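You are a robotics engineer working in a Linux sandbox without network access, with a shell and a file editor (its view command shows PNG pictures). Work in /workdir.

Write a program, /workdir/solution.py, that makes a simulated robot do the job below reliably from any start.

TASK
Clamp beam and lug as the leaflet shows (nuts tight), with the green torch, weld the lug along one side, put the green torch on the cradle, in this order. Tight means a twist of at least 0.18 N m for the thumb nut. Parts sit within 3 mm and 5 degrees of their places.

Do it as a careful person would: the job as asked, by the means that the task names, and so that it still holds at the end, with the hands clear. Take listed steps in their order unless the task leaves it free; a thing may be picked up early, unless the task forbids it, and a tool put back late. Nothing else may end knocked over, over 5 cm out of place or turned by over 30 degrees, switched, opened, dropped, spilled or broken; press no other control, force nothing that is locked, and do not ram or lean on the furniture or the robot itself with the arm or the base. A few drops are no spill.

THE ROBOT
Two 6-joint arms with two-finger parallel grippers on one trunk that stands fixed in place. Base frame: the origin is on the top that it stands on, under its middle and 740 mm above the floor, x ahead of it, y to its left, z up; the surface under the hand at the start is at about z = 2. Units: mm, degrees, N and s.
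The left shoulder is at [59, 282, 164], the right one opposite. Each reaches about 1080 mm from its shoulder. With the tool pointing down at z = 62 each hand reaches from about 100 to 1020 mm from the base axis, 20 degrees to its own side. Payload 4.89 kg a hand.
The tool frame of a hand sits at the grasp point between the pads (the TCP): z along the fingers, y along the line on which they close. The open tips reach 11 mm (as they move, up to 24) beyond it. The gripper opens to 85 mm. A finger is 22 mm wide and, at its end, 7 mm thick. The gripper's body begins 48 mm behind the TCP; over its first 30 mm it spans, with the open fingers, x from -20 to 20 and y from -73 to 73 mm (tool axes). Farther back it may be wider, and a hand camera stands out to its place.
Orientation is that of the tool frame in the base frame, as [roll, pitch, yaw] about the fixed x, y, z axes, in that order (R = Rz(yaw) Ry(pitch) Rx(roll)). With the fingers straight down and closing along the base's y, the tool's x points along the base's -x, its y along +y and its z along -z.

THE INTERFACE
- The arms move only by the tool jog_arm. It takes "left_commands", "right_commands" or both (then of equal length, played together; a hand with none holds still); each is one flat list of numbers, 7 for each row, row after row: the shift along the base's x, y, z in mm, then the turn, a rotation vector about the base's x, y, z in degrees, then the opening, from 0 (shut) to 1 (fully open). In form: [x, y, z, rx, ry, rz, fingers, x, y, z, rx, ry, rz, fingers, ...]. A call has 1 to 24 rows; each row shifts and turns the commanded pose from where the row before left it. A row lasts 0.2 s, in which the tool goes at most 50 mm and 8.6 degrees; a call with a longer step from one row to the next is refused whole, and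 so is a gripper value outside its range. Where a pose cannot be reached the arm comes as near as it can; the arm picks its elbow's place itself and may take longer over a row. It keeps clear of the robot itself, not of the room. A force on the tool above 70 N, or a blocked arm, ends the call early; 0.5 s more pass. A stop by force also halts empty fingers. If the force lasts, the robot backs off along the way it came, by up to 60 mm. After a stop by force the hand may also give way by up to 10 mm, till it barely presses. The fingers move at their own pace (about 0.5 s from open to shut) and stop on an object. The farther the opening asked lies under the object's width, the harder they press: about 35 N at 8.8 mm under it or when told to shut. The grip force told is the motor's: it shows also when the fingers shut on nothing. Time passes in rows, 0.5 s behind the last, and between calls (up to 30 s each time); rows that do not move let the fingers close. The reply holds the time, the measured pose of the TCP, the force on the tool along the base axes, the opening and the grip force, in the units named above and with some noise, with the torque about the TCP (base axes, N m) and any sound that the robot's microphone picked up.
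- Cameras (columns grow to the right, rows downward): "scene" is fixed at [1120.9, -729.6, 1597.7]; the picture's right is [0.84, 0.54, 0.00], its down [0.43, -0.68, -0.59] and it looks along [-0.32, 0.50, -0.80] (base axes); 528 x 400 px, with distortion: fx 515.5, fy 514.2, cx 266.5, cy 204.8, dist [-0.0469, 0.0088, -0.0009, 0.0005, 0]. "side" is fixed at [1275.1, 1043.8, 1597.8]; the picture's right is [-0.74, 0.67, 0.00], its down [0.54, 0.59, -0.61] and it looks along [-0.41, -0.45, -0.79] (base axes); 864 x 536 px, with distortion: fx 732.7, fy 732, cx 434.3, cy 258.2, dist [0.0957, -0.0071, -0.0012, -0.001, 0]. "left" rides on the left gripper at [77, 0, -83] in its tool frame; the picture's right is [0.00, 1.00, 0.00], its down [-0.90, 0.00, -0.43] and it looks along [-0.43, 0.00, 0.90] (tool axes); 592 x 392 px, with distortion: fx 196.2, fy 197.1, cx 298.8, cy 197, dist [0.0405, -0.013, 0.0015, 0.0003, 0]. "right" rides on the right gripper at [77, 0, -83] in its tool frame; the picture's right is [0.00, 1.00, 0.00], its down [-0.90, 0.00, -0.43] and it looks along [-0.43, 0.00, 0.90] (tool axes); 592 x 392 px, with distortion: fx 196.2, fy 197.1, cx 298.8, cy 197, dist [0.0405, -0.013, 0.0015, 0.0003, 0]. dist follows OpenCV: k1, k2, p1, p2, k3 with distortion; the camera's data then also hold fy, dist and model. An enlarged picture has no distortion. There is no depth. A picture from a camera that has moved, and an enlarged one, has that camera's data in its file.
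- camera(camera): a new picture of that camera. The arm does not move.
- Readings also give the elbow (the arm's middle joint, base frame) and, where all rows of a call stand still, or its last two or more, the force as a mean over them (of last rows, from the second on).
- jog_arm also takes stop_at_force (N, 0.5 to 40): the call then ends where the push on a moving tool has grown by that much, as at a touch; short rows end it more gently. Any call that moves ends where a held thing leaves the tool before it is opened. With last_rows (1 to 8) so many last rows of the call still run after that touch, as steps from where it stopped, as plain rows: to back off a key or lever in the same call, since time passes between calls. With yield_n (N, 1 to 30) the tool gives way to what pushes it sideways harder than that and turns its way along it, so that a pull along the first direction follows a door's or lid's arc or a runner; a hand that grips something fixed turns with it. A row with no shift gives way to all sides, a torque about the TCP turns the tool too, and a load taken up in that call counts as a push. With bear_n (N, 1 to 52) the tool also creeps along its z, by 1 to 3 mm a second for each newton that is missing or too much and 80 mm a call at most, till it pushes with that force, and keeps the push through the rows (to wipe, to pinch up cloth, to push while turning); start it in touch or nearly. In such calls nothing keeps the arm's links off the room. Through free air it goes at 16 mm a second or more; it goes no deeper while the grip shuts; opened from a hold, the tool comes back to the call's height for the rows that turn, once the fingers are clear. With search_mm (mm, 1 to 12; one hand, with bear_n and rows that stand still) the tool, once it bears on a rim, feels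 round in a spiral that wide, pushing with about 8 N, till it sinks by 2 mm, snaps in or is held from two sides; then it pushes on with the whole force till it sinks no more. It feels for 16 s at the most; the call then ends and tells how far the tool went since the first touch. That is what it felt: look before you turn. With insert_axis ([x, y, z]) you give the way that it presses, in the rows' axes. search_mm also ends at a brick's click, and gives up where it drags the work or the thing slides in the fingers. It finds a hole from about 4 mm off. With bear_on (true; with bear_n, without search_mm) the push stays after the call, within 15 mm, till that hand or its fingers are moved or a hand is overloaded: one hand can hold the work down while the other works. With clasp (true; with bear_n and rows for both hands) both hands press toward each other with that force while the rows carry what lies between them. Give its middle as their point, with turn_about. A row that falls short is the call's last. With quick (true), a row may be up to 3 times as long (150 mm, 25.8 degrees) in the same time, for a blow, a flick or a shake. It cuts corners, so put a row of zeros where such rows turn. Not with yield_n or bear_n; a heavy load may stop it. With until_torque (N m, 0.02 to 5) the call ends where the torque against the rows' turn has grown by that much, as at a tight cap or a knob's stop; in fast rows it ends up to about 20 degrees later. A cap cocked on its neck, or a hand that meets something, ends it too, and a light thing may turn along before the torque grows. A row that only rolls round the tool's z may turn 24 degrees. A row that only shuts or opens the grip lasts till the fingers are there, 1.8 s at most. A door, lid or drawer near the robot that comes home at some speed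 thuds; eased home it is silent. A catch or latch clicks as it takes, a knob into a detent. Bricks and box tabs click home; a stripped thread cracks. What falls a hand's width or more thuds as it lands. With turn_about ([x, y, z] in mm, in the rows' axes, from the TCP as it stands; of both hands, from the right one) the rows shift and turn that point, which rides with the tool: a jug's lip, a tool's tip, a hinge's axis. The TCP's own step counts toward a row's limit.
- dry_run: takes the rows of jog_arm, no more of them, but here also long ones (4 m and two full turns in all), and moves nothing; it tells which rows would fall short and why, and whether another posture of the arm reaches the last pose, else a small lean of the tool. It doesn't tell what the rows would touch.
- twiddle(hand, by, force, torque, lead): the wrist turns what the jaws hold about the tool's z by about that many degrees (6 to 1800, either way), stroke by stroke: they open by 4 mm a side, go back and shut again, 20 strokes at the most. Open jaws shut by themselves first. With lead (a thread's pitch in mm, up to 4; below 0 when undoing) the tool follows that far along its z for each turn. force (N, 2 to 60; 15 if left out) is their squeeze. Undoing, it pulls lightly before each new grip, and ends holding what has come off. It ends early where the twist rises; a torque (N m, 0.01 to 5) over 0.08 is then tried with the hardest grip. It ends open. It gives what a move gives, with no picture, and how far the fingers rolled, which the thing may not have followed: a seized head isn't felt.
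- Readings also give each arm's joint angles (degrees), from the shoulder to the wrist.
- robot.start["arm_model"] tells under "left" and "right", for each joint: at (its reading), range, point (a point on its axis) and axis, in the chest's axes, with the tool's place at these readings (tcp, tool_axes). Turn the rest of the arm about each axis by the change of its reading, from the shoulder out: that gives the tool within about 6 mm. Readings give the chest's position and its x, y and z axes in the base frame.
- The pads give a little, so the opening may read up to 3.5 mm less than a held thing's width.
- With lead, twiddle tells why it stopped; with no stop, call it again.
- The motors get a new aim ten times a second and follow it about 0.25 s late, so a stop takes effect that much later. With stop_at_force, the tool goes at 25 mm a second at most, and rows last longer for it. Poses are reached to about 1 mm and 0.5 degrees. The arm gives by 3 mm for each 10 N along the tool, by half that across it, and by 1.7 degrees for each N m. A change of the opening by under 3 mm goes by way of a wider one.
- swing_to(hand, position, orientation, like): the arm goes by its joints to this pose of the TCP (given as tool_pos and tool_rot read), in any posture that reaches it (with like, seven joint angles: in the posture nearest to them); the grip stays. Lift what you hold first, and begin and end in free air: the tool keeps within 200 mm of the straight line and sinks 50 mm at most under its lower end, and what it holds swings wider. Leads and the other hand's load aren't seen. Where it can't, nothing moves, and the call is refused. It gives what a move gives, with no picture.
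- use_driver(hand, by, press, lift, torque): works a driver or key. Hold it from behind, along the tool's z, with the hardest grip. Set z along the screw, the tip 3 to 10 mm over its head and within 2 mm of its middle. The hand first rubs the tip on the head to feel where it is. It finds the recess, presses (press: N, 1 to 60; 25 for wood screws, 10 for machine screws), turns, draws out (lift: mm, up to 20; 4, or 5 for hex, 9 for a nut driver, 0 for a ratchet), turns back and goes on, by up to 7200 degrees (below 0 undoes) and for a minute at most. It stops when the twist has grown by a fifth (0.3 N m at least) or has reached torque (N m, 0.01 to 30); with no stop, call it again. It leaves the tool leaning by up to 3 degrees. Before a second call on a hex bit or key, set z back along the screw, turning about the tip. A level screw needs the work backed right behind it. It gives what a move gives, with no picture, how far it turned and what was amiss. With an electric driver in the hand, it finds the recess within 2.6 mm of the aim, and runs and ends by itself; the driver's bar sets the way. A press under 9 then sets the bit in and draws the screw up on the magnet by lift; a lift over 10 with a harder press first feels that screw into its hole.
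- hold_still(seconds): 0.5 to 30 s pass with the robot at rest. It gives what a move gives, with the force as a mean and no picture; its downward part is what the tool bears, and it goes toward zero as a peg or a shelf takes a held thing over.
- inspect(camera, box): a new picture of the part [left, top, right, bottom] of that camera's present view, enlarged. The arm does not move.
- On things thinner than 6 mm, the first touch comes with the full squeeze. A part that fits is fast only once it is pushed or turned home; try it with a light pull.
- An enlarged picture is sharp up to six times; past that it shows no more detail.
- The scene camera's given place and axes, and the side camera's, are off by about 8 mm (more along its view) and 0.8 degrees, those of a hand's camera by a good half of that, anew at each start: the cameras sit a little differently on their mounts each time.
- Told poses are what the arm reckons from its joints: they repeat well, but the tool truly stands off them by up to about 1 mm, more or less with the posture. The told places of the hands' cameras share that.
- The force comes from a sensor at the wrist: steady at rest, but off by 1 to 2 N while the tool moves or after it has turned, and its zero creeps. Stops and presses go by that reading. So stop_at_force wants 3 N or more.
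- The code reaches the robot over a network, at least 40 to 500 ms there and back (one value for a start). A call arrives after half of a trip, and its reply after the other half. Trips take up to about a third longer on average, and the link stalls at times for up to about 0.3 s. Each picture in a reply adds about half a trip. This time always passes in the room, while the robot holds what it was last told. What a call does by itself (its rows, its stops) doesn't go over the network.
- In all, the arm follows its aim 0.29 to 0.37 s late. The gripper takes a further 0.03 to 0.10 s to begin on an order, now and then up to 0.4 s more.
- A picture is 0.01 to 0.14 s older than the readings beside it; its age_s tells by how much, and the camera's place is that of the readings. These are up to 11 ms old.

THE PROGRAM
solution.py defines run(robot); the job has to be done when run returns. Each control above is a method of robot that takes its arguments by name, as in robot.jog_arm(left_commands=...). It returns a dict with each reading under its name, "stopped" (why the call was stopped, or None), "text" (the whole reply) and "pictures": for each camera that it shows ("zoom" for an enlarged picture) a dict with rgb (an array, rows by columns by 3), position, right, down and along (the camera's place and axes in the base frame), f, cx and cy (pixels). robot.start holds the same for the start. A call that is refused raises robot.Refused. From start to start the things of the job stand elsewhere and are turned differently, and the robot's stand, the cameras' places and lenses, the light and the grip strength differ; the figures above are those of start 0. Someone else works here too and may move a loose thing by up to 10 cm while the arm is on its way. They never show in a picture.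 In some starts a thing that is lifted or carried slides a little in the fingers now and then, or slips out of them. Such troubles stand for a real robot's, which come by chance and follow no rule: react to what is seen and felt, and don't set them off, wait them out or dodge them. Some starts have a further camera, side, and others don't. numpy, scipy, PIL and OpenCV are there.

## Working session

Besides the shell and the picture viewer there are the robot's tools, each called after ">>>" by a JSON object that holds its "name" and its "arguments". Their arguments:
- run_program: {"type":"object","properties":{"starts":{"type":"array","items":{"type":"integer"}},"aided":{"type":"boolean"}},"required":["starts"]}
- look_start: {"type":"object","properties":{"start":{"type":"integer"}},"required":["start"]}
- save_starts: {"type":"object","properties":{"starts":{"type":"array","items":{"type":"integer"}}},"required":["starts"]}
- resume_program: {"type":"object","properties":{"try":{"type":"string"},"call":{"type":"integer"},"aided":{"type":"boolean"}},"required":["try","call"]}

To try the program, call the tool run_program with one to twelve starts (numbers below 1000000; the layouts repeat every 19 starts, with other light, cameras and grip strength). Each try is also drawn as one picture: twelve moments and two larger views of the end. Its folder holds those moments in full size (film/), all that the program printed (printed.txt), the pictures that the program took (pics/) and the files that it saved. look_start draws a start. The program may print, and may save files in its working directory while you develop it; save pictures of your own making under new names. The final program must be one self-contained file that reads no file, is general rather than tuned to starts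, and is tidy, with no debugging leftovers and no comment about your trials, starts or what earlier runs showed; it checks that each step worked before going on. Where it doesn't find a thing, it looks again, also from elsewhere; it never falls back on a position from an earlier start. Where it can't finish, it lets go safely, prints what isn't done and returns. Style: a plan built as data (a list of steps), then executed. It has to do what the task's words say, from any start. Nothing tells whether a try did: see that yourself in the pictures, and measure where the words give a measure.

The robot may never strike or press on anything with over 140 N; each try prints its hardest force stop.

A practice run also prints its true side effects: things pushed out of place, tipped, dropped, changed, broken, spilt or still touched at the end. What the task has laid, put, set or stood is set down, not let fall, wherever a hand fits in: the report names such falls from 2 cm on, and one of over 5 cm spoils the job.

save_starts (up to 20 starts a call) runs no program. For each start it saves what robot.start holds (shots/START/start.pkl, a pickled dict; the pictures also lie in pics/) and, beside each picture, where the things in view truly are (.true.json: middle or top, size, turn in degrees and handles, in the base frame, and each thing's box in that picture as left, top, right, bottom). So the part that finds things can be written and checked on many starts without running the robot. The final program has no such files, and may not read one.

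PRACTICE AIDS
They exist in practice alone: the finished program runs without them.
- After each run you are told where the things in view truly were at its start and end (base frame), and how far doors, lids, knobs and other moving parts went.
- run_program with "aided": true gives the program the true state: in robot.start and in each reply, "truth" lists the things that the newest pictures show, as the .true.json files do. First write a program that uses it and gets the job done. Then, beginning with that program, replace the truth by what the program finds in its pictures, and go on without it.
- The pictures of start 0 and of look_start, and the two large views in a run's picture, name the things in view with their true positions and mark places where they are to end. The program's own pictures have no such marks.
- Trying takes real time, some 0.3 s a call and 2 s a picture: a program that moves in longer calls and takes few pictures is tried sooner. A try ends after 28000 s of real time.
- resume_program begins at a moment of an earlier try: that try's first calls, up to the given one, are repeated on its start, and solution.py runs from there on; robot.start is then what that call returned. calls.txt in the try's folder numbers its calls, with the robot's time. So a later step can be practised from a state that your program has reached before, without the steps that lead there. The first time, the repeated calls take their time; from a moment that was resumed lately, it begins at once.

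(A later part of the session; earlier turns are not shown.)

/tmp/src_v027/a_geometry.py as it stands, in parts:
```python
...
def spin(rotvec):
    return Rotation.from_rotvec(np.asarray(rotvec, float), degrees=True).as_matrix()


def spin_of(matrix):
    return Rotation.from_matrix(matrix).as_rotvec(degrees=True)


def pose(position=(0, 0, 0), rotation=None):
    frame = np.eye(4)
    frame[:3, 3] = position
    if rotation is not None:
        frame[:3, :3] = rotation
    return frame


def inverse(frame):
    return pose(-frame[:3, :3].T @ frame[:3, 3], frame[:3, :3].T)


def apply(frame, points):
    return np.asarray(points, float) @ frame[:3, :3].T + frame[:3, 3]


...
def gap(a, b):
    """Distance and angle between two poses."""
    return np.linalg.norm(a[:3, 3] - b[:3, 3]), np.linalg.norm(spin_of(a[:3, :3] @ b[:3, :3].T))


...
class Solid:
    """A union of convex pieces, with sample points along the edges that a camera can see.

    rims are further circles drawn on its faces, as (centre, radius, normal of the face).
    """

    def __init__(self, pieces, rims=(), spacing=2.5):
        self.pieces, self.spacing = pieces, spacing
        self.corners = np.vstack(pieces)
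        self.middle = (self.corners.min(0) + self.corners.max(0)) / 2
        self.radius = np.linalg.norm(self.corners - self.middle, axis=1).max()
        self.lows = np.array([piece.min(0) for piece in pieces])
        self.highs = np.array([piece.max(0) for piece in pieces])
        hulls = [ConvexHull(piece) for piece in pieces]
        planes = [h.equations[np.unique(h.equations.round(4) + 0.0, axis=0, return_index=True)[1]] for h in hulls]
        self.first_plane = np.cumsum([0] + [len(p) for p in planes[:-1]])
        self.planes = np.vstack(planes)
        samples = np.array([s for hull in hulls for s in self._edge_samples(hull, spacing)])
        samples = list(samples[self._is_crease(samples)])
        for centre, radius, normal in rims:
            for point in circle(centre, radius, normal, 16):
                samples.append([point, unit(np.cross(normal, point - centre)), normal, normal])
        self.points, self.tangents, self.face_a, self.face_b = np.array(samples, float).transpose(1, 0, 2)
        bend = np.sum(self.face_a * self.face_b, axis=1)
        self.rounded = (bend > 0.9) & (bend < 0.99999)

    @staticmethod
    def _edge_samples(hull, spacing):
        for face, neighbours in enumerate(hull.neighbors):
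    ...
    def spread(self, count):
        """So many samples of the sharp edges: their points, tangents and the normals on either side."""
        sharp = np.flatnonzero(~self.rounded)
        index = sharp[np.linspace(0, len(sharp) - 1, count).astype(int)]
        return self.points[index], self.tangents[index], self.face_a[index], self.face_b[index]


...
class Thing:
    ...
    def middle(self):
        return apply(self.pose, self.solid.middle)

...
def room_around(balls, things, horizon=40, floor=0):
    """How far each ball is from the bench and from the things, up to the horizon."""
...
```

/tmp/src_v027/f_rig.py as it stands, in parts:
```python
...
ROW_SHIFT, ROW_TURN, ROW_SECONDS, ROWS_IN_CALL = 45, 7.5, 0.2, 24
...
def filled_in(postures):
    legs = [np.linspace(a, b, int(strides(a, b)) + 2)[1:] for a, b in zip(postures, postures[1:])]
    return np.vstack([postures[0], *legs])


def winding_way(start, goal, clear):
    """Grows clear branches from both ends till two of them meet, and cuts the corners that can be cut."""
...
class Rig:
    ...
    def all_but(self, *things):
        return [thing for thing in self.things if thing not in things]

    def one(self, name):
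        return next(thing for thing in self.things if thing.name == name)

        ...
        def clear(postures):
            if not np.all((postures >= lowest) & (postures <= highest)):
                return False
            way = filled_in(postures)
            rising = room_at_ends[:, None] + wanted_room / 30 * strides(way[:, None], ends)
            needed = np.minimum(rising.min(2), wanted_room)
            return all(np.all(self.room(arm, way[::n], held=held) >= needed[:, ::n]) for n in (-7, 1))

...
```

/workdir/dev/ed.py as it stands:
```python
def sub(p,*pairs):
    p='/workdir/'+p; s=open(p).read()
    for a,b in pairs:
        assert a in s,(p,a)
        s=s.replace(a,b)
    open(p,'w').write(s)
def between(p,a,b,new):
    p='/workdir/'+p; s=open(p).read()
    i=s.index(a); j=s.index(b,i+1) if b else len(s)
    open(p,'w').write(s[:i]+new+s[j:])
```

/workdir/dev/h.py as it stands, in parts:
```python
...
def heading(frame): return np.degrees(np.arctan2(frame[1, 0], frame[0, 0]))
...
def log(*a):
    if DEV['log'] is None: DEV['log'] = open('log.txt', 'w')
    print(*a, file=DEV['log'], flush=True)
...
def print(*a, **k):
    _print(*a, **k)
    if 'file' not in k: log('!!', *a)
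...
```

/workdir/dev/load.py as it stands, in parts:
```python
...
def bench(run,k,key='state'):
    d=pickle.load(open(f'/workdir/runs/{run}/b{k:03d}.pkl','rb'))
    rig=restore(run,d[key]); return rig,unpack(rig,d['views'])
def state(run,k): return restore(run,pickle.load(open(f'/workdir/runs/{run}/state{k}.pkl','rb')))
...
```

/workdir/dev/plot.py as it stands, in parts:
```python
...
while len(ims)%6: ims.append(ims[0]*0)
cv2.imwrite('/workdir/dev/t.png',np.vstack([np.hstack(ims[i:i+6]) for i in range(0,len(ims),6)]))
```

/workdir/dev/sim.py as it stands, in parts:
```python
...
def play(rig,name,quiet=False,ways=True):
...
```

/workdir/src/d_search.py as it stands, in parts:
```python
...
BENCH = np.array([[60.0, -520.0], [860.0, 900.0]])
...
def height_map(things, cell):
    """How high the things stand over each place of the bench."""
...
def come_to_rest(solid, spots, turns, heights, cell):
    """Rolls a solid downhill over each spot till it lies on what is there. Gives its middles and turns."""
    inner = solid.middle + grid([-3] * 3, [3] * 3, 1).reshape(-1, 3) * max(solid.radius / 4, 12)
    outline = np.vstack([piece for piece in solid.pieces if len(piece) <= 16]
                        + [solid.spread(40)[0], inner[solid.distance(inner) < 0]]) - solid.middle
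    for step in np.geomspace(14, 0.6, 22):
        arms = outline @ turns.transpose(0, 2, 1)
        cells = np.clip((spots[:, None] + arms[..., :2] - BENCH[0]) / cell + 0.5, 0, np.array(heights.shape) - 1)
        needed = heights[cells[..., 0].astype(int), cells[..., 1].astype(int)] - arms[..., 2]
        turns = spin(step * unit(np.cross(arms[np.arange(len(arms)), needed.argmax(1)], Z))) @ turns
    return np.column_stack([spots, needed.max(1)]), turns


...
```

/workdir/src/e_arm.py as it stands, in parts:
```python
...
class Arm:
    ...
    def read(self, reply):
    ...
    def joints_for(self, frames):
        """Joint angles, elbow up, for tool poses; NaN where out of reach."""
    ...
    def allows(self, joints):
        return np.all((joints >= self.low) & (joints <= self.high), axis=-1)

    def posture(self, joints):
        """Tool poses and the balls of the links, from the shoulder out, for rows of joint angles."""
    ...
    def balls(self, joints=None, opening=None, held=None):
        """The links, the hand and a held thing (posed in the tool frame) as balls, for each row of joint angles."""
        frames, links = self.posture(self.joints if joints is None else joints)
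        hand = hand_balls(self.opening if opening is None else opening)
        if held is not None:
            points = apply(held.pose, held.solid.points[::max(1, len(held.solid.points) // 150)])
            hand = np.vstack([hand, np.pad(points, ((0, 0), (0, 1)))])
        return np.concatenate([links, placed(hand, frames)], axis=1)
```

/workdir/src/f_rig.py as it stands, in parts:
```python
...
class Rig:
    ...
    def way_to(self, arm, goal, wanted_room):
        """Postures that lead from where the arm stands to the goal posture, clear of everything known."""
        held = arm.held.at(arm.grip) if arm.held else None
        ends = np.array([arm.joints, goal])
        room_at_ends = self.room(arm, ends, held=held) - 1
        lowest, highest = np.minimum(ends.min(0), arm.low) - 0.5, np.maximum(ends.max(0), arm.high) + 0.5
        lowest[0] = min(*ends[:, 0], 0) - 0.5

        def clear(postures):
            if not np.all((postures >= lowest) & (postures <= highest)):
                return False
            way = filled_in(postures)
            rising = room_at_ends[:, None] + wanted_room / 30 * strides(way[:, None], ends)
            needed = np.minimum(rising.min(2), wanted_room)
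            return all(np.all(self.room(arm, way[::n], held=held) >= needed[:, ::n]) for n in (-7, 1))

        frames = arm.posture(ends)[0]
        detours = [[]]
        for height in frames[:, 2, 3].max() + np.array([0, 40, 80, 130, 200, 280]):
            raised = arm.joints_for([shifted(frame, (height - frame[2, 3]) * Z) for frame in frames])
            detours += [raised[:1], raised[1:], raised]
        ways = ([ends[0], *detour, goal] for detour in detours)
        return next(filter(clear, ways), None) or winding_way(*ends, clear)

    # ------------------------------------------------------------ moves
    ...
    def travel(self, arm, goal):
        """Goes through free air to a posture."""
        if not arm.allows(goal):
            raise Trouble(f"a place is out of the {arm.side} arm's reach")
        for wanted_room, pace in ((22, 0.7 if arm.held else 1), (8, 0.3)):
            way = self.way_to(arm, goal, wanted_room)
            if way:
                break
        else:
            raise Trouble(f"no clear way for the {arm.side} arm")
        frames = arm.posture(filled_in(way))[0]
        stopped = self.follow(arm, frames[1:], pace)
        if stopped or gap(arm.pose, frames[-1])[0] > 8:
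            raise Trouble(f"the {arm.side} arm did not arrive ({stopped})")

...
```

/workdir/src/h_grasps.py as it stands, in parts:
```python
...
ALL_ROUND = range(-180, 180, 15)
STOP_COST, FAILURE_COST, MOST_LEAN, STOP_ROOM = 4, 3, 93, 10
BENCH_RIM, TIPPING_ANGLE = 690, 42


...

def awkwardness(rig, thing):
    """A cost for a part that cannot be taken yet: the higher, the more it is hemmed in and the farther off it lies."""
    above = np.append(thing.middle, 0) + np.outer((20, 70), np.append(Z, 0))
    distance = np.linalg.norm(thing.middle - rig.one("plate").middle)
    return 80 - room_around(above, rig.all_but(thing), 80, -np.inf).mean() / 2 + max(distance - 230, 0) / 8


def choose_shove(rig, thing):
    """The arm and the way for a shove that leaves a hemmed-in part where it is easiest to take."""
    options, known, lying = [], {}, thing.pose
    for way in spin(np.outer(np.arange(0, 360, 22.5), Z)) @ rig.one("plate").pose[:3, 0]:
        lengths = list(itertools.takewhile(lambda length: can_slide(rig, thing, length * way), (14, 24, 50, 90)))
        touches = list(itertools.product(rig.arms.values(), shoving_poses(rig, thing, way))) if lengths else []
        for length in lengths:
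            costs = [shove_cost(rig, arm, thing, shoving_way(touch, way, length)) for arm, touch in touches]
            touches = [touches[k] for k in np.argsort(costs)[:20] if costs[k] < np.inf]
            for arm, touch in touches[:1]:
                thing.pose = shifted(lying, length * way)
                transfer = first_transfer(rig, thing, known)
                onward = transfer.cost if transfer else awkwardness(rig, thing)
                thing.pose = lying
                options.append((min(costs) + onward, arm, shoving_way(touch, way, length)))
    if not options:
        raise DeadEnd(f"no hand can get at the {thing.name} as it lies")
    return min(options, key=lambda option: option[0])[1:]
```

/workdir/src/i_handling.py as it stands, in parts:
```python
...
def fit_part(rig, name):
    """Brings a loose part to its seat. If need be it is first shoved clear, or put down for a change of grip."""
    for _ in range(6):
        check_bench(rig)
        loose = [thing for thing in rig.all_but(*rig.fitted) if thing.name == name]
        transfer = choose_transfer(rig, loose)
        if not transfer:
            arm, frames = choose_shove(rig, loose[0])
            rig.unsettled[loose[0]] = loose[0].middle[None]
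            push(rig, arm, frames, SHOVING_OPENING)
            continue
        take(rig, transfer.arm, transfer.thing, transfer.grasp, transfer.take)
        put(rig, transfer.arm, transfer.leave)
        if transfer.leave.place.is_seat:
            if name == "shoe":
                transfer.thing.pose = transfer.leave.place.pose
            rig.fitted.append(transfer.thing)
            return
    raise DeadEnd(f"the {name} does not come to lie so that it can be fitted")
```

```bash
cd /workdir; sed -n '1,62p' src/f_rig.py; sed -n '/DROP lug from/,$p' runs/030_start145/log.txt | grep "^ B[0-9]" | sed -E 's/ (leaflet|beam|strap|shoe|nut) [0-9./]+//g' | tr '\n' ';'; cat > /tmp/f7.py <<'E'
exec(open('/workdir/dev/sim.py').read().split("if __name__")[0])
np.set_printoptions(precision=1,suppress=True,linewidth=200)
def nearest(rig,arm,joints,opening,lo=0,hi=36):
    b=arm.balls(joints,opening)[:,lo:hi]; out=[]
    for t in rig.things:
        r=room_around(b,[t],80,-np.inf); k=np.unravel_index(r.argmin(),r.shape); out.append((round(float(r.min()),1),t.name,int(k[1])+lo))
    return sorted(out)[:3], 'bench', (b[:,5:,2]-b[:,5:,3]).min().round()
for k in (61,62):
    rig,views=bench('030_start145',k,'end'); lug=rig.one('lug')
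    a,fr=choose_shove(rig,lug); j=a.joints_for(fr)
    print(a.side,fr[3][:3,3],fr[3][:3,2],j[3],nearest(rig,a,j[3:4],6,5))
print(rig.one('welder').middle,heading(rig.one('welder').pose))
E
python /tmp/f7.py
```

```text
# ---------------------------------------------------------------- the robot, and what it knows of the bench

ROW_SHIFT, ROW_TURN, ROW_SECONDS, ROWS_IN_CALL = 45, 7.5, 0.2, 24


def calls_along(frames, pace):
    """Cuts a way into calls that start and end gently. Each is a list of shifts and turns."""
    lengths = [max(gap(a, b) / np.array([ROW_SHIFT, ROW_TURN])) / pace + 1e-9 for a, b in zip(frames, frames[1:])]
    marks = np.cumsum([0, *lengths])
    calls = int(np.ceil(marks[-1] / (ROWS_IN_CALL - 2)))
    count = int(np.ceil(marks[-1] / calls)) + 2
    speeds = np.tile([min(k + 1, count - k, 3) for k in range(count)], calls)
    places = np.interp(np.cumsum([0, *speeds]) / speeds.sum() * marks[-1], marks, np.arange(len(marks)))
    before = np.minimum(places.astype(int), len(frames) - 2)
    stops = [blend(frames[k], frames[k + 1], place - k) for k, place in zip(before, places)]
    rows = [[*(b[:3, 3] - a[:3, 3]), *spin_of(b[:3, :3] @ a[:3, :3].T)] for a, b in zip(stops, stops[1:])]
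    return [rows[k:k + count] for k in range(0, len(rows), count)]


def strides(a, b):
    """How far apart two postures are, in steps that move the arm by about a finger's width."""
    return np.max(np.abs(b - a) / [1, 1, 1.5, 3, 3, 6], axis=-1)


def filled_in(postures):
    legs = [np.linspace(a, b, int(strides(a, b)) + 2)[1:] for a, b in zip(postures, postures[1:])]
    return np.vstack([postures[0], *legs])


def winding_way(start, goal, clear):
    """Grows clear branches from both ends till two of them meet, and cuts the corners that can be cut."""
    rng = np.random.default_rng(0)
    trees = [[start]], [[goal]]
    for k in range(1500):
        own, other = trees[k % 2], trees[1 - k % 2]
        target = start + rng.uniform(size=6) * (goal - start) + rng.normal(size=6) * [8, 15, 20, 25, 25, 20]
        branch = min(own, key=lambda postures: strides(postures[-1], target))
        tip = branch[-1] + (target - branch[-1]) * min(1, rng.choice([2, 5, 12, 30]) / strides(branch[-1], target))
        if clear([branch[-1], tip]):
            own.append([*branch, tip])
            meeting = min(other, key=lambda postures: strides(postures[-1], tip))
            if clear([tip, meeting[-1]]):
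                ahead, way = (own[-1] + meeting[::-1])[::-1 if k % 2 else 1], [start]
                while len(ahead) > 1:
                    ahead = ahead[next((n for n in range(len(ahead) - 1, 1, -1) if clear([way[-1], ahead[n]])), 1):]
                    way.append(ahead[0])
                return way
    return None


class Rig:
    """Moves the arms round the known things, and takes pictures.

    unsettled maps each thing that is not known to be at rest to the trail of points along which it last went.
    """

    def __init__(self, robot):
        self.robot = robot
        self.arms = {side: Arm(side, robot.start) for side in ("left", "right")}
        self.finders = {camera: View(camera, picture, []) for camera, picture in robot.start["pictures"].items()}
 B60 torch 0.54/1658 card 0.78/946 lug 0.80/474; B61 torch 0.56/1646 card 0.78/946 lug 0.81/517; B62 torch 0.56/1646 card 0.78/946 lug 0.81/512; B63 torch 0.57/1653 card 0.78/1109 lug 0.70/533; B64 torch 0.57/1651 card 0.68/1109 lug 0.70/519; B65 torch 0.56/1653 card 0.69/1109 lug 0.68/501; B66 torch 0.61/1646 card 0.68/1111 lug 0.80/510; B67 torch 0.61/1642 card 0.68/1111 lug 0.71/457; B68 torch 0.60/1656 card 0.59/1109 lug 0.79/536; B69 torch 0.61/1653 card 0.60/1109 lug 0.83/524; B70 torch 0.60/1656 card 0.60/1109 lug 0.69/513; B71 torch 0.59/1658 card 0.77/1129 lug 0.69/497;right [389.4 466.9  34.1] [ 0.2  0.3 -0.9] [ 61.6  65.1  42.1 127.2  90.6   1.5] ([(17.9, 'leaflet', 16), (27.5, 'strap', 28), (38.6, 'nut', 28)], 'bench', np.float64(177.0))
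left [444.6 495.8  28.7] [-0.2 -0.8 -0.5] [-47.3  28.2 112.8  84.2  66.3 -75.3] ([(10.5, 'welder', 25), (46.9, 'card', 5), (80.0, 'beam', 5)], 'bench', np.float64(92.0))
[140.5 730.7 170.2] 0.11389419684929472
```

```bash
cd /workdir; python - <<'E'
import glob,re,numpy as np
rows=[];n=0;slips=[]
for f in sorted(glob.glob('runs/01[3-9]*/log.txt')+glob.glob('runs/0[23]*/log.txt')):
    L=open(f).read().split('\n')
    for i,l in enumerate(L):
        m=re.match(r' M\d+ (\w+) True .* moved \[([^]]*)\] \[([^]]*)\]',l)
        if m and i>2 and re.search(r'/travel',L[i-2]) and re.search(r' g[1-9]\d',L[i-2]):
            n+=1; d=np.array(m[2].split(),float); a=np.array(m[3].split(),float)
            if np.linalg.norm(d)>3 or np.linalg.norm(a)>4: rows.append(f"{m[1]} {np.linalg.norm(d):.0f}/{np.linalg.norm(a):.0f}")
        if 'slipped out' in l and l.startswith('!!'):
            k=next((x for x in L[i-1:i-8:-1] if 'check_hold' not in x and re.match(r'  \d',x)),'')
            m=re.match(r'\s+\d+ \S+ (\S+) . \[([^]]*)\]',k)
            slips.append(f"{f[5:8]}_{f[14:-8]} {l.split()[-6]} {m and m[1]} {m and np.array(m[2].split(),float).round().astype(int)} {'LOST' if any('Not done' in x for x in L) else ''}")
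print(n,len(rows),'; '.join(sorted(rows))); print('\n'.join(slips))
E
```

```text
969 51 beam 3/0; beam 4/0; beam 43/26; beam 7/0; beam 7/0; lug 3/1; lug 3/2; lug 3/4; lug 5/4; lug 5/5; nut 3/0; nut 3/0; nut 3/0; nut 4/0; nut 4/0; nut 4/0; nut 5/0; nut 5/14; nut 8/0; shoe 10/3; shoe 3/0; shoe 3/1; shoe 3/2; shoe 4/3; shoe 5/4; shoe 6/4; shoe 7/0; shoe 7/3; shoe 7/4; shoe 8/3; shoe 9/1; shoe 9/3; strap 0/4; strap 1/5; strap 1/7; strap 1/8; strap 10/4; strap 2/4; strap 3/2; strap 6/4; strap 7/3; strap 7/4; torch 3/0; torch 3/0; torch 4/0; torch 5/2; torch 5/2; torch 6/2; torch 6/3; torch 8/3; torch 9/4
013_49 shoe lower/travel [605  18 194] LOST
013_50 shoe lower/travel [ 681 -124  175] LOST
013_51 shoe take/move [706   8  87] 
013_51 shoe take/move [701 -22  86] 
013_51 strap take/move [382 -78  88] 
014_40 lug take/move [390 407 136] 
014_48 beam take/move [673 171 124] 
014_49 nut take/move [608 376  84] 
015_57 beam take/move [670 273 119] LOST
015_57 strap take/move [ 579 -142   90] LOST
015_57 lug take/move [389 507 138] LOST
015_59 lug take/move [389 408 140] LOST
015_61 beam take/move [676  78 120] LOST
015_62 beam take/move [698 254 130] LOST
015_62 lug take/move [391 510 140] LOST
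015_64 shoe take/move [ 398 -177   89] LOST
015_64 strap take/move [354 292  93] LOST
015_64 strap lower/travel [370 286 252] LOST
015_74 strap take/move [288 145  84] LOST
018_57 strap lower/travel [581  28 211] 
018_57 strap lower/travel [685 261  99] 
018_57 strap take/move [690  48  81] 
018_61 shoe lower/travel [610 -41 192] LOST
018_64 shoe lower/travel [ 436 -178  193] LOST
018_74 strap lower/travel [327 163 200] LOST
020_76 shoe take/move [514 149 123] 
020_79 nut take/move [695 110  68] 
020_93 strap take/move [321 -14  88] 
020_93 strap take/move [320 -13  84] 
020_93 nut lower/travel [502 323 203] 
020_93 nut lower/travel [652 250 154] 
020_93 nut lower/travel [652 371 158] 
020_93 lug line_up/move [490 210 297] 
021_80 shoe take/move [ 674 -307  127] 
026_120 beam lower/travel [641 244 118] 
026_120 strap lower/travel [513 -44 206] 
026_122 shoe take/move [632  56 110] 
026_122 nut take/move [676 416  73] 
026_122 nut take/move [700 526  69] 
028_127 strap lower/travel [437   4 204] 
028_127 strap take/move [357 -80  77] 
030_138 nut lower/travel [602 286 159] 
030_142 shoe lower/travel [649  92 201] LOST
030_144 strap take/move [616 -22  81] 
030_144 strap take/move [648 248  98] 
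```

```bash
cd /workdir; grep -n "def spin_of" -A3 src/a_geometry.py; grep -n "BENCH_RIM" src/*.py; python - <<'E'
import sys; sys.path.insert(0,'dev')
from ed import *
sub('src/a_geometry.py',('''        self.rounded = (bend > 0.9) & (bend < 0.99999)
''','''        self.rounded = (bend > 0.9) & (bend < 0.99999)
        lattice = self.middle + max(self.radius / 4, 12) * np.array(list(itertools.product(range(-3, 4), repeat=3)))
        self.filling = lattice[self.distance(lattice) < 0]
'''),('with sample points along the edges that a camera can see.','with sample points along the edges that a camera can see, and a few inside it.'))
between('src/d_search.py','    inner = solid.middle + grid','    for step in np.geomspace(14','''    blocks = [piece for piece in solid.pieces if len(piece) <= 16]
    outline = np.vstack([*blocks, solid.spread(40)[0], solid.filling]) - solid.middle
''')
sub('src/e_arm.py',('''            points = apply(held.pose, held.solid.points[::max(1, len(held.solid.points) // 150)])
            hand = np.vstack([hand, np.pad(points, ((0, 0), (0, 1)))])
''','''            points = np.vstack([held.solid.points[::max(1, len(held.solid.points) // 150)], held.solid.filling])
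            hand = np.vstack([hand, np.pad(apply(held.pose, points), ((0, 0), (0, 1)))])
'''))
sub('src/f_rig.py',('''class Rig:
''','''def fall_hazard(arm, postures):
    """Grows with how long the held thing is carried, how high, and how near to the bench's rim."""
    frames = arm.posture(filled_in(postures))[0] @ arm.grip
    corners = frames[:, :3, :3] @ arm.held.solid.corners.T + frames[:, :3, 3:]
    peril = np.maximum(corners[:, 2].min(1), CARRYING_HEIGHT) + np.maximum(corners[:, 0].mean(1) + 100 - BENCH_RIM, 0)
    shifts = np.linalg.norm(np.diff(frames[:, :3, 3], axis=0), axis=1)
    turns = np.linalg.norm(spin_of(frames[1:, :3, :3] @ frames[:-1, :3, :3].transpose(0, 2, 1)), axis=1)
    return np.hypot(shifts / ROW_SHIFT, turns / ROW_TURN) @ (peril[1:] * peril[:-1])


def low_way(arm, way, clear):
    """Bends a way down and in from the rim, bit by bit, so that the held thing has nowhere far to fall."""
    rng = np.random.default_rng(0)
    way = [way[0], *np.vstack([np.linspace(a, b, 2 + 8 // len(way))[1:] for a, b in zip(way, way[1:])])]
    for reach in np.geomspace(50, 8, 700):
        k = rng.integers(1, len(way) - 1)
        frame, nudge = arm.posture(way[k])[0][0], reach * rng.normal(size=4)
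        bend = arm.joints_for(pose(frame[:3, 3] + nudge[:3], spin(nudge[3] / 2 * Z) @ frame[:3, :3]))[0]
        legs = [way[k - 1], bend, way[k + 1]]
        if arm.allows(bend) and fall_hazard(arm, legs) < fall_hazard(arm, way[k - 1:k + 2]) and clear(legs):
            way[k] = bend
    return way


class Rig:
'''),
('''ROWS_IN_CALL = 45, 7.5, 0.2, 24
''','''ROWS_IN_CALL = 45, 7.5, 0.2, 24
BENCH_RIM, CARRYING_HEIGHT = 690, 50
'''),
('''        return next(filter(clear, ways), None) or winding_way(*ends, clear)
''','''        way = next(filter(clear, ways), None) or winding_way(*ends, clear)
        return low_way(arm, way, clear) if way and held and held.name != "torch" else way
'''),
("(22, 0.7 if arm.held else 1)","(22, 0.6 if arm.held else 1)"))
sub('src/h_grasps.py',("BENCH_RIM, TIPPING_ANGLE = 690, 42\n",""),("STOP_COST, FAILURE_COST, MOST_LEAN, STOP_ROOM = 4, 3, 93, 10","STOP_COST, FAILURE_COST, MOST_LEAN, STOP_ROOM, TIPPING_ANGLE = 4, 3, 93, 10, 42"))
between('src/h_grasps.py','def awkwardness','def choose_shove','''def awkwardness(rig, thing):
    """A cost for a part that cannot be taken yet. It grows where the part is hemmed in, or far from the plate."""
    plate = rig.one("plate")
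    distance = plate.solid.distance(apply(inverse(plate.pose), thing.middle[None]))[0]
    above = np.append(thing.middle, 0) + np.outer((20, 70), np.append(Z, 0))
    return 70 + max(distance - 50, 0) / 2 - room_around(above, rig.all_but(thing), 80, -np.inf).mean() / 4


''')
sub('src/i_handling.py',("    for _ in range(6):\n        check_bench","    for _ in range(9):\n        check_bench"))
E
cat > /tmp/f8.py <<'E'
exec(open('/workdir/dev/sim.py').read().split("if __name__")[0])
np.set_printoptions(precision=0,suppress=True,linewidth=220)
_low=low_way; ims=[]
def low_way(arm,way,clear):
    t=time.time(); w=_low(arm,way,clear); t=time.time()-t
    H=height_map(rig.all_but(arm.held),3); im=np.uint8(np.clip(40+H*1.3,0,255)); im=np.dstack([im]*3)[50:240,50:420].copy(); im=np.pad(im,((0,70),(0,0),(0,0)))
    for ww,col in ((way,(0,0,255)),(w,(0,255,0))):
        fr=arm.posture(filled_in(ww))[0]@arm.grip; c=fr[:,:3,:3]@arm.held.solid.corners.T+fr[:,:3,3:]
        p=(c.mean(2)[:,:2]-BENCH[0])/3-50; cv2.polylines(im,[np.int32(p[:,::-1])],False,col,1,cv2.LINE_AA)
        T=np.cumsum([0]+[max(gap(a,b)/np.array([45,7.5]))/3 for a,b in zip(fr,fr[1:])])
        cv2.polylines(im,[np.int32(np.column_stack([T*18,259-c[:,2].min(1)/3.5]))],False,col,1,cv2.LINE_AA)
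    cv2.putText(im,f'{arm.held.name} {fall_hazard(arm,w)/fall_hazard(arm,way):.2f} {t:.0f}s',(230,255),0,0.5,(0,255,255),1); ims.append(im)
    return w
for run in sys.argv[1:]:
    rig=state(run,1)
    for name in ('shoe','shoe','beam','strap','strap','nut','nut','lug'): play(rig,name)
while len(ims)%4: ims.append(ims[0]*0)
cv2.imwrite('/workdir/dev/t.png',np.vstack([np.hstack(ims[i:i+4]) for i in range(0,len(ims),4)]))
E
python /tmp/f8.py 030_start142 030_start145
```

```text
32:def spin_of(matrix):
33-    return Rotation.from_matrix(matrix).as_rotvec(degrees=True)
34-
35-
src/h_grasps.py:8:BENCH_RIM, TIPPING_ANGLE = 690, 42
src/h_grasps.py:371:    on_bench = thing.middle[0] + shift[0] <= max(thing.middle[0], BENCH_RIM)
```

View /workdir/dev/t.png

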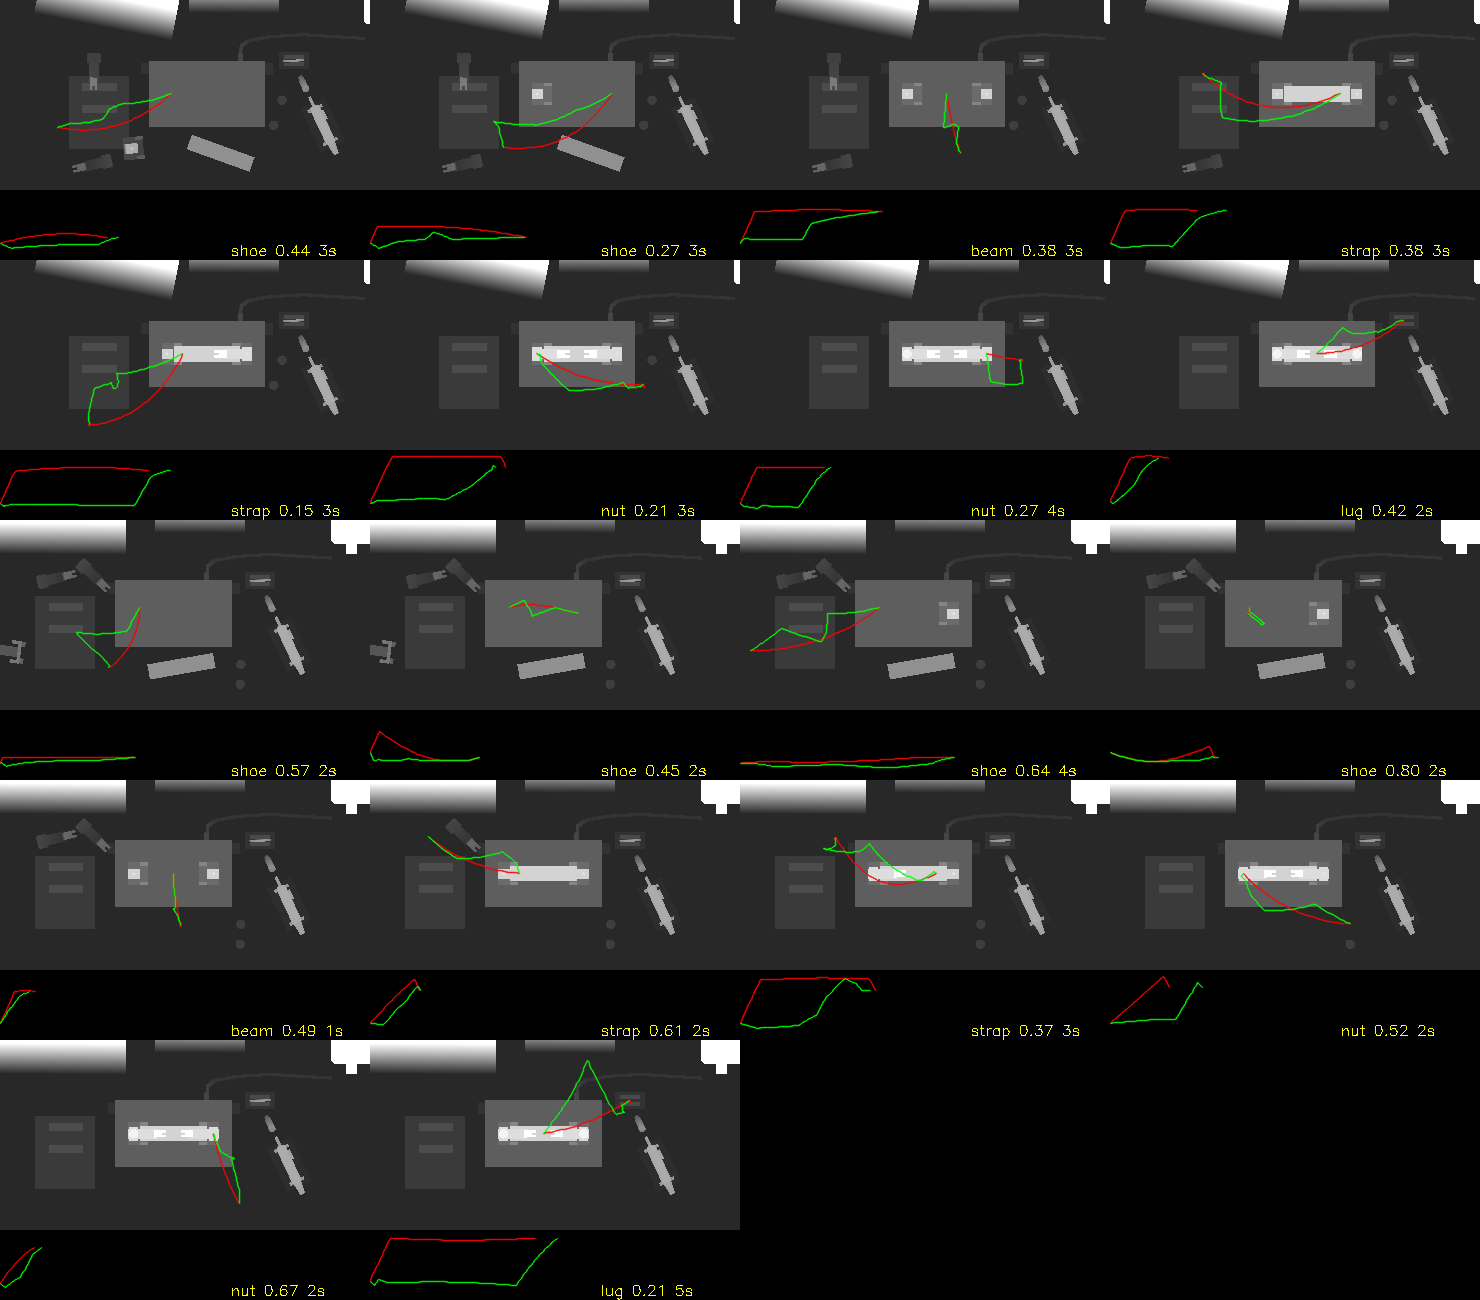

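```bash
cd /workdir && ls src dev && wc -l src/* && cat src/f_rig.py
```

```text
dev:
audit.py
build.py
cal.py
draw.py
dv.py
ed.py
h.py
kin.py
layouts.txt
lg.sh
lib0.py
load.py
m.py
m0.png
m1.png
m2.png
m3.png
m4.pkl
mod1.py
mod2.py
mont.py
par.sh
pfit.py
plot.py
show.py
sim.py
st127
sum.py
t.png
t1.png
tile.py
x1.py
x2.py
x3.py
x4.py

src:
a_geometry.py
b_models.py
c_vision.py
d_search.py
e_arm.py
f_rig.py
g_survey.py
h_grasps.py
i_handling.py
j_weld.py
k_plan.py
   220 src/a_geometry.py
    72 src/b_models.py
   209 src/c_vision.py
   245 src/d_search.py
   133 src/e_arm.py
   255 src/f_rig.py
   145 src/g_survey.py
   399 src/h_grasps.py
   232 src/i_handling.py
   144 src/j_weld.py
    54 src/k_plan.py
  2108 total


# ---------------------------------------------------------------- the robot, and what it knows of the bench

ROW_SHIFT, ROW_TURN, ROW_SECONDS, ROWS_IN_CALL = 45, 7.5, 0.2, 24
BENCH_RIM, CARRYING_HEIGHT = 690, 50


def calls_along(frames, pace):
    """Cuts a way into calls that start and end gently. Each is a list of shifts and turns."""
    lengths = [max(gap(a, b) / np.array([ROW_SHIFT, ROW_TURN])) / pace + 1e-9 for a, b in zip(frames, frames[1:])]
    marks = np.cumsum([0, *lengths])
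    calls = int(np.ceil(marks[-1] / (ROWS_IN_CALL - 2)))
    count = int(np.ceil(marks[-1] / calls)) + 2
    speeds = np.tile([min(k + 1, count - k, 3) for k in range(count)], calls)
    places = np.interp(np.cumsum([0, *speeds]) / speeds.sum() * marks[-1], marks, np.arange(len(marks)))
    before = np.minimum(places.astype(int), len(frames) - 2)
    stops = [blend(frames[k], frames[k + 1], place - k) for k, place in zip(before, places)]
    rows = [[*(b[:3, 3] - a[:3, 3]), *spin_of(b[:3, :3] @ a[:3, :3].T)] for a, b in zip(stops, stops[1:])]
    return [rows[k:k + count] for k in range(0, len(rows), count)]


def strides(a, b):
    """How far apart two postures are, in steps that move the arm by about a finger's width."""
    return np.max(np.abs(b - a) / [1, 1, 1.5, 3, 3, 6], axis=-1)


def filled_in(postures):
    legs = [np.linspace(a, b, int(strides(a, b)) + 2)[1:] for a, b in zip(postures, postures[1:])]
    return np.vstack([postures[0], *legs])


def winding_way(start, goal, clear):
    """Grows clear branches from both ends till two of them meet, and cuts the corners that can be cut."""
    rng = np.random.default_rng(0)
    trees = [[start]], [[goal]]
    for k in range(1500):
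        own, other = trees[k % 2], trees[1 - k % 2]
        target = start + rng.uniform(size=6) * (goal - start) + rng.normal(size=6) * [8, 15, 20, 25, 25, 20]
        branch = min(own, key=lambda postures: strides(postures[-1], target))
        tip = branch[-1] + (target - branch[-1]) * min(1, rng.choice([2, 5, 12, 30]) / strides(branch[-1], target))
        if clear([branch[-1], tip]):
            own.append([*branch, tip])
            meeting = min(other, key=lambda postures: strides(postures[-1], tip))
            if clear([tip, meeting[-1]]):
                ahead, way = (own[-1] + meeting[::-1])[::-1 if k % 2 else 1], [start]
                while len(ahead) > 1:
                    ahead = ahead[next((n for n in range(len(ahead) - 1, 1, -1) if clear([way[-1], ahead[n]])), 1):]
                    way.append(ahead[0])
                return way
    return None


def fall_hazard(arm, postures):
    """Grows with how long the held thing is carried, how high, and how near to the bench's rim."""
    frames = arm.posture(filled_in(postures))[0] @ arm.grip
    corners = frames[:, :3, :3] @ arm.held.solid.corners.T + frames[:, :3, 3:]
    peril = np.maximum(corners[:, 2].min(1), CARRYING_HEIGHT) + np.maximum(corners[:, 0].mean(1) + 100 - BENCH_RIM, 0)
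    shifts = np.linalg.norm(np.diff(frames[:, :3, 3], axis=0), axis=1)
    turns = np.linalg.norm(spin_of(frames[1:, :3, :3] @ frames[:-1, :3, :3].transpose(0, 2, 1)), axis=1)
    return np.hypot(shifts / ROW_SHIFT, turns / ROW_TURN) @ (peril[1:] * peril[:-1])


def low_way(arm, way, clear):
    """Bends a way down and in from the rim, bit by bit, so that the held thing has nowhere far to fall."""
    rng = np.random.default_rng(0)
    way = [way[0], *np.vstack([np.linspace(a, b, 2 + 8 // len(way))[1:] for a, b in zip(way, way[1:])])]
    for reach in np.geomspace(50, 8, 700):
        k = rng.integers(1, len(way) - 1)
        frame, nudge = arm.posture(way[k])[0][0], reach * rng.normal(size=4)
        bend = arm.joints_for(pose(frame[:3, 3] + nudge[:3], spin(nudge[3] / 2 * Z) @ frame[:3, :3]))[0]
        legs = [way[k - 1], bend, way[k + 1]]
        if arm.allows(bend) and fall_hazard(arm, legs) < fall_hazard(arm, way[k - 1:k + 2]) and clear(legs):
            way[k] = bend
    return way


class Rig:
    """Moves the arms round the known things, and takes pictures.

    unsettled maps each thing that is not known to be at rest to the trail of points along which it last went.
    """

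    def __init__(self, robot):
        self.robot = robot
        self.arms = {side: Arm(side, robot.start) for side in ("left", "right")}
        self.finders = {camera: View(camera, picture, []) for camera, picture in robot.start["pictures"].items()}
        self.eyes = {side: inverse(arm.pose) @ self.finders[side].told for side, arm in self.arms.items()}
        self.mounts = {camera: np.eye(4) for camera in self.finders}
        self.things = []
        self.fitted = []
        self.unsettled = {}
        self.failures = []
        self.homes = {}

    def other(self, arm):
        return self.arms["left" if arm.side == "right" else "right"]

    def all_but(self, *things):
        return [thing for thing in self.things if thing not in things]

    def one(self, name):
        return next(thing for thing in self.things if thing.name == name)

    def call(self, control, **arguments):
        reply = getattr(self.robot, control)(**arguments)
        for arm in self.arms.values():
            arm.read(reply)
            if arm.held:
                arm.held.pose = arm.pose @ arm.grip
        return reply

    # ------------------------------------------------------------ pictures

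    def robot_balls(self):
        return np.vstack([arm.balls()[0] for arm in self.arms.values()])

    def finder(self, camera):
        """The camera's whole field as it stands now, without a new picture."""
        view = self.finders[camera]
        if camera in self.arms:
            view.told = self.arms[camera].pose @ self.eyes[camera]
        view.robot_balls = self.robot_balls()
        return view.mounted(self.mounts[camera])

    def look(self, camera, point=None, radius=0):
        """A picture of what lies within the radius of a point, or else of the field beside the fingers."""
        finder = self.finder(camera)
        middle, half = finder.size * [0.5, 0.34], finder.size * 0.34
        if point is not None:
            around = finder.project(point + radius * np.vstack([finder.pose[:3, 1], -finder.pose[:3, 1]]))[0]
            half = finder.size / 2 * np.clip(np.ptp(around[:, 1]) / finder.size[1], 1 / 6, 1)
            middle = np.clip(around.mean(0), half, finder.size - half)
        reply = self.robot.inspect(camera=camera, box=np.append(middle - half, middle + half).round(1).tolist())
        return View(camera, reply["pictures"]["zoom"], finder.robot_balls).mounted(self.mounts[camera])

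    def views_of(self, thing, margin=20):
        """Close pictures of a thing from each camera that has it in sight."""
        others = self.all_but(thing)
        points = apply(thing.pose, thing.solid.points)
        return [self.look(camera, thing.middle, thing.solid.radius + margin) for camera in self.finders
                if self.finder(camera).shows(points, others).mean() > 0.3]

    # ------------------------------------------------------------ room

    def room(self, arm, joints, opening=None, held=None, things=None, other_joints=None):
        """The least room round an arm's links, round its hand and round a held thing, for each posture."""
        balls, others = arm.balls(joints, opening, held), self.other(arm).balls(other_joints)
        hand_end = Arm.LINK_BALLS + len(hand_balls(0))
        room = room_around(balls, things or self.all_but(arm.held))
        outermost = np.flatnonzero((others[0, :, 3] > 10) | (others[0, :, 3] < 2))
        to_other = ball_gaps(balls[:, [*outermost, *range(hand_end, balls.shape[1], 12)]], others[:, outermost])
        to_itself = ball_gaps(balls[:, hand_end - 3:hand_end], balls[:, :Arm.LINK_BALLS - 5])
        links = np.min([room[:, Arm.SHOULDER_BALLS:Arm.LINK_BALLS].min(1), to_other - 20, to_itself + 10], axis=0)
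        return np.array([links, room[:, Arm.LINK_BALLS:hand_end].min(1), room[:, hand_end:].min(1, initial=40)])

    def way_to(self, arm, goal, wanted_room):
        """Postures that lead from where the arm stands to the goal posture, clear of everything known."""
        held = arm.held.at(arm.grip) if arm.held else None
        ends = np.array([arm.joints, goal])
        room_at_ends = self.room(arm, ends, held=held) - 1
        lowest, highest = np.minimum(ends.min(0), arm.low) - 0.5, np.maximum(ends.max(0), arm.high) + 0.5
        lowest[0] = min(*ends[:, 0], 0) - 0.5

        def clear(postures):
            if not np.all((postures >= lowest) & (postures <= highest)):
                return False
            way = filled_in(postures)
            rising = room_at_ends[:, None] + wanted_room / 30 * strides(way[:, None], ends)
            needed = np.minimum(rising.min(2), wanted_room)
            return all(np.all(self.room(arm, way[::n], held=held) >= needed[:, ::n]) for n in (-7, 1))

        frames = arm.posture(ends)[0]
        detours = [[]]
        for height in frames[:, 2, 3].max() + np.array([0, 40, 80, 130, 200, 280]):
            raised = arm.joints_for([shifted(frame, (height - frame[2, 3]) * Z) for frame in frames])
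            detours += [raised[:1], raised[1:], raised]
        ways = ([ends[0], *detour, goal] for detour in detours)
        way = next(filter(clear, ways), None) or winding_way(*ends, clear)
        return low_way(arm, way, clear) if way and held and held.name != "torch" else way

    # ------------------------------------------------------------ moves

    def jog(self, rows, **options):
        """Plays shifts and turns, given for each arm that is to move, and keeps track of the commanded poses."""
        commands = {f"{arm.side}_commands": [round(float(value), 4) for row in own
                                             for value in (*row, arm.asked_opening / FULL_OPENING)]
                    for arm, own in rows.items()}
        reply = self.call("jog_arm", **commands, **options)
        for arm, own in rows.items():
            for row in own:
                arm.aim = pose(arm.aim[:3, 3] + row[:3], spin(row[3:]) @ arm.aim[:3, :3])
            astray = reply["stopped"] or max(gap(arm.aim, arm.pose)) > 4
            arm.aim = blend(arm.aim, arm.pose, 1 if astray else 0.15)
        return reply

    def follow(self, arm, frames, pace=1.0, **options):
        """Moves the tool through the poses. Tells why it was stopped, if it was."""
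        if arm.held:
            self.unsettled[arm.held] = np.array([arm.held.at(frame @ arm.grip).middle for frame in [arm.aim, *frames]])
        for rows in calls_along([arm.aim, *frames], pace):
            stopped = self.jog({arm: rows}, **options)["stopped"]
            self.check_hold(arm)
            if stopped:
                return stopped
        return None

    def check_hold(self, arm):
        thing = arm.held
        if not thing or (arm.opening > arm.held_width - 3 and arm.squeeze > 3):
            return
        self.set_fingers(arm, 0)
        arm.held_width = arm.opening
        if arm.opening > EMPTY_OPENING:
            raise Trouble(f"the {thing.name} is no longer held as it was taken")
        trail, arm.held = self.unsettled[thing], None
        self.unsettled[thing] = trail[:np.linalg.norm(trail - thing.middle, axis=1).argmin() + 1]
        self.set_fingers(arm, SHOVING_OPENING)
        raise Trouble(f"the {thing.name} slipped out of the fingers")

    def move(self, arm, goal, pace=0.5):
        """Goes straight to a pose, with nothing expected in the way."""
        stopped = self.follow(arm, [goal], pace)
        if stopped or gap(arm.pose, goal)[0] > 6:
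            raise Trouble(f"the {arm.side} arm did not arrive ({stopped})")

    def feel_to(self, arm, goal, force, speed):
        """Creeps to a pose, in mm a second, or till the tool meets something. Gives how far short it stopped."""
        self.call("hold_still", seconds=0.5)
        way = unit(goal[:3, 3] - arm.pose[:3, 3])
        self.follow(arm, [goal], speed * ROW_SECONDS / ROW_SHIFT, stop_at_force=force)
        return (goal[:3, 3] - arm.pose[:3, 3]) @ way

    def set_fingers(self, arm, opening):
        arm.asked_opening = min(opening, FULL_OPENING)
        self.jog({arm: np.zeros((1, 6))})

    def travel(self, arm, goal):
        """Goes through free air to a posture."""
        if not arm.allows(goal):
            raise Trouble(f"a place is out of the {arm.side} arm's reach")
        for wanted_room, pace in ((22, 0.6 if arm.held else 1), (8, 0.3)):
            way = self.way_to(arm, goal, wanted_room)
            if way:
                break
        else:
            raise Trouble(f"no clear way for the {arm.side} arm")
        frames = arm.posture(filled_in(way))[0]
        stopped = self.follow(arm, frames[1:], pace)
        if stopped or gap(arm.pose, frames[-1])[0] > 8:
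            raise Trouble(f"the {arm.side} arm did not arrive ({stopped})")

    def park(self, arm):
        if np.abs(arm.joints - REST_JOINTS).max() > 3:
            self.travel(arm, REST_JOINTS)
```

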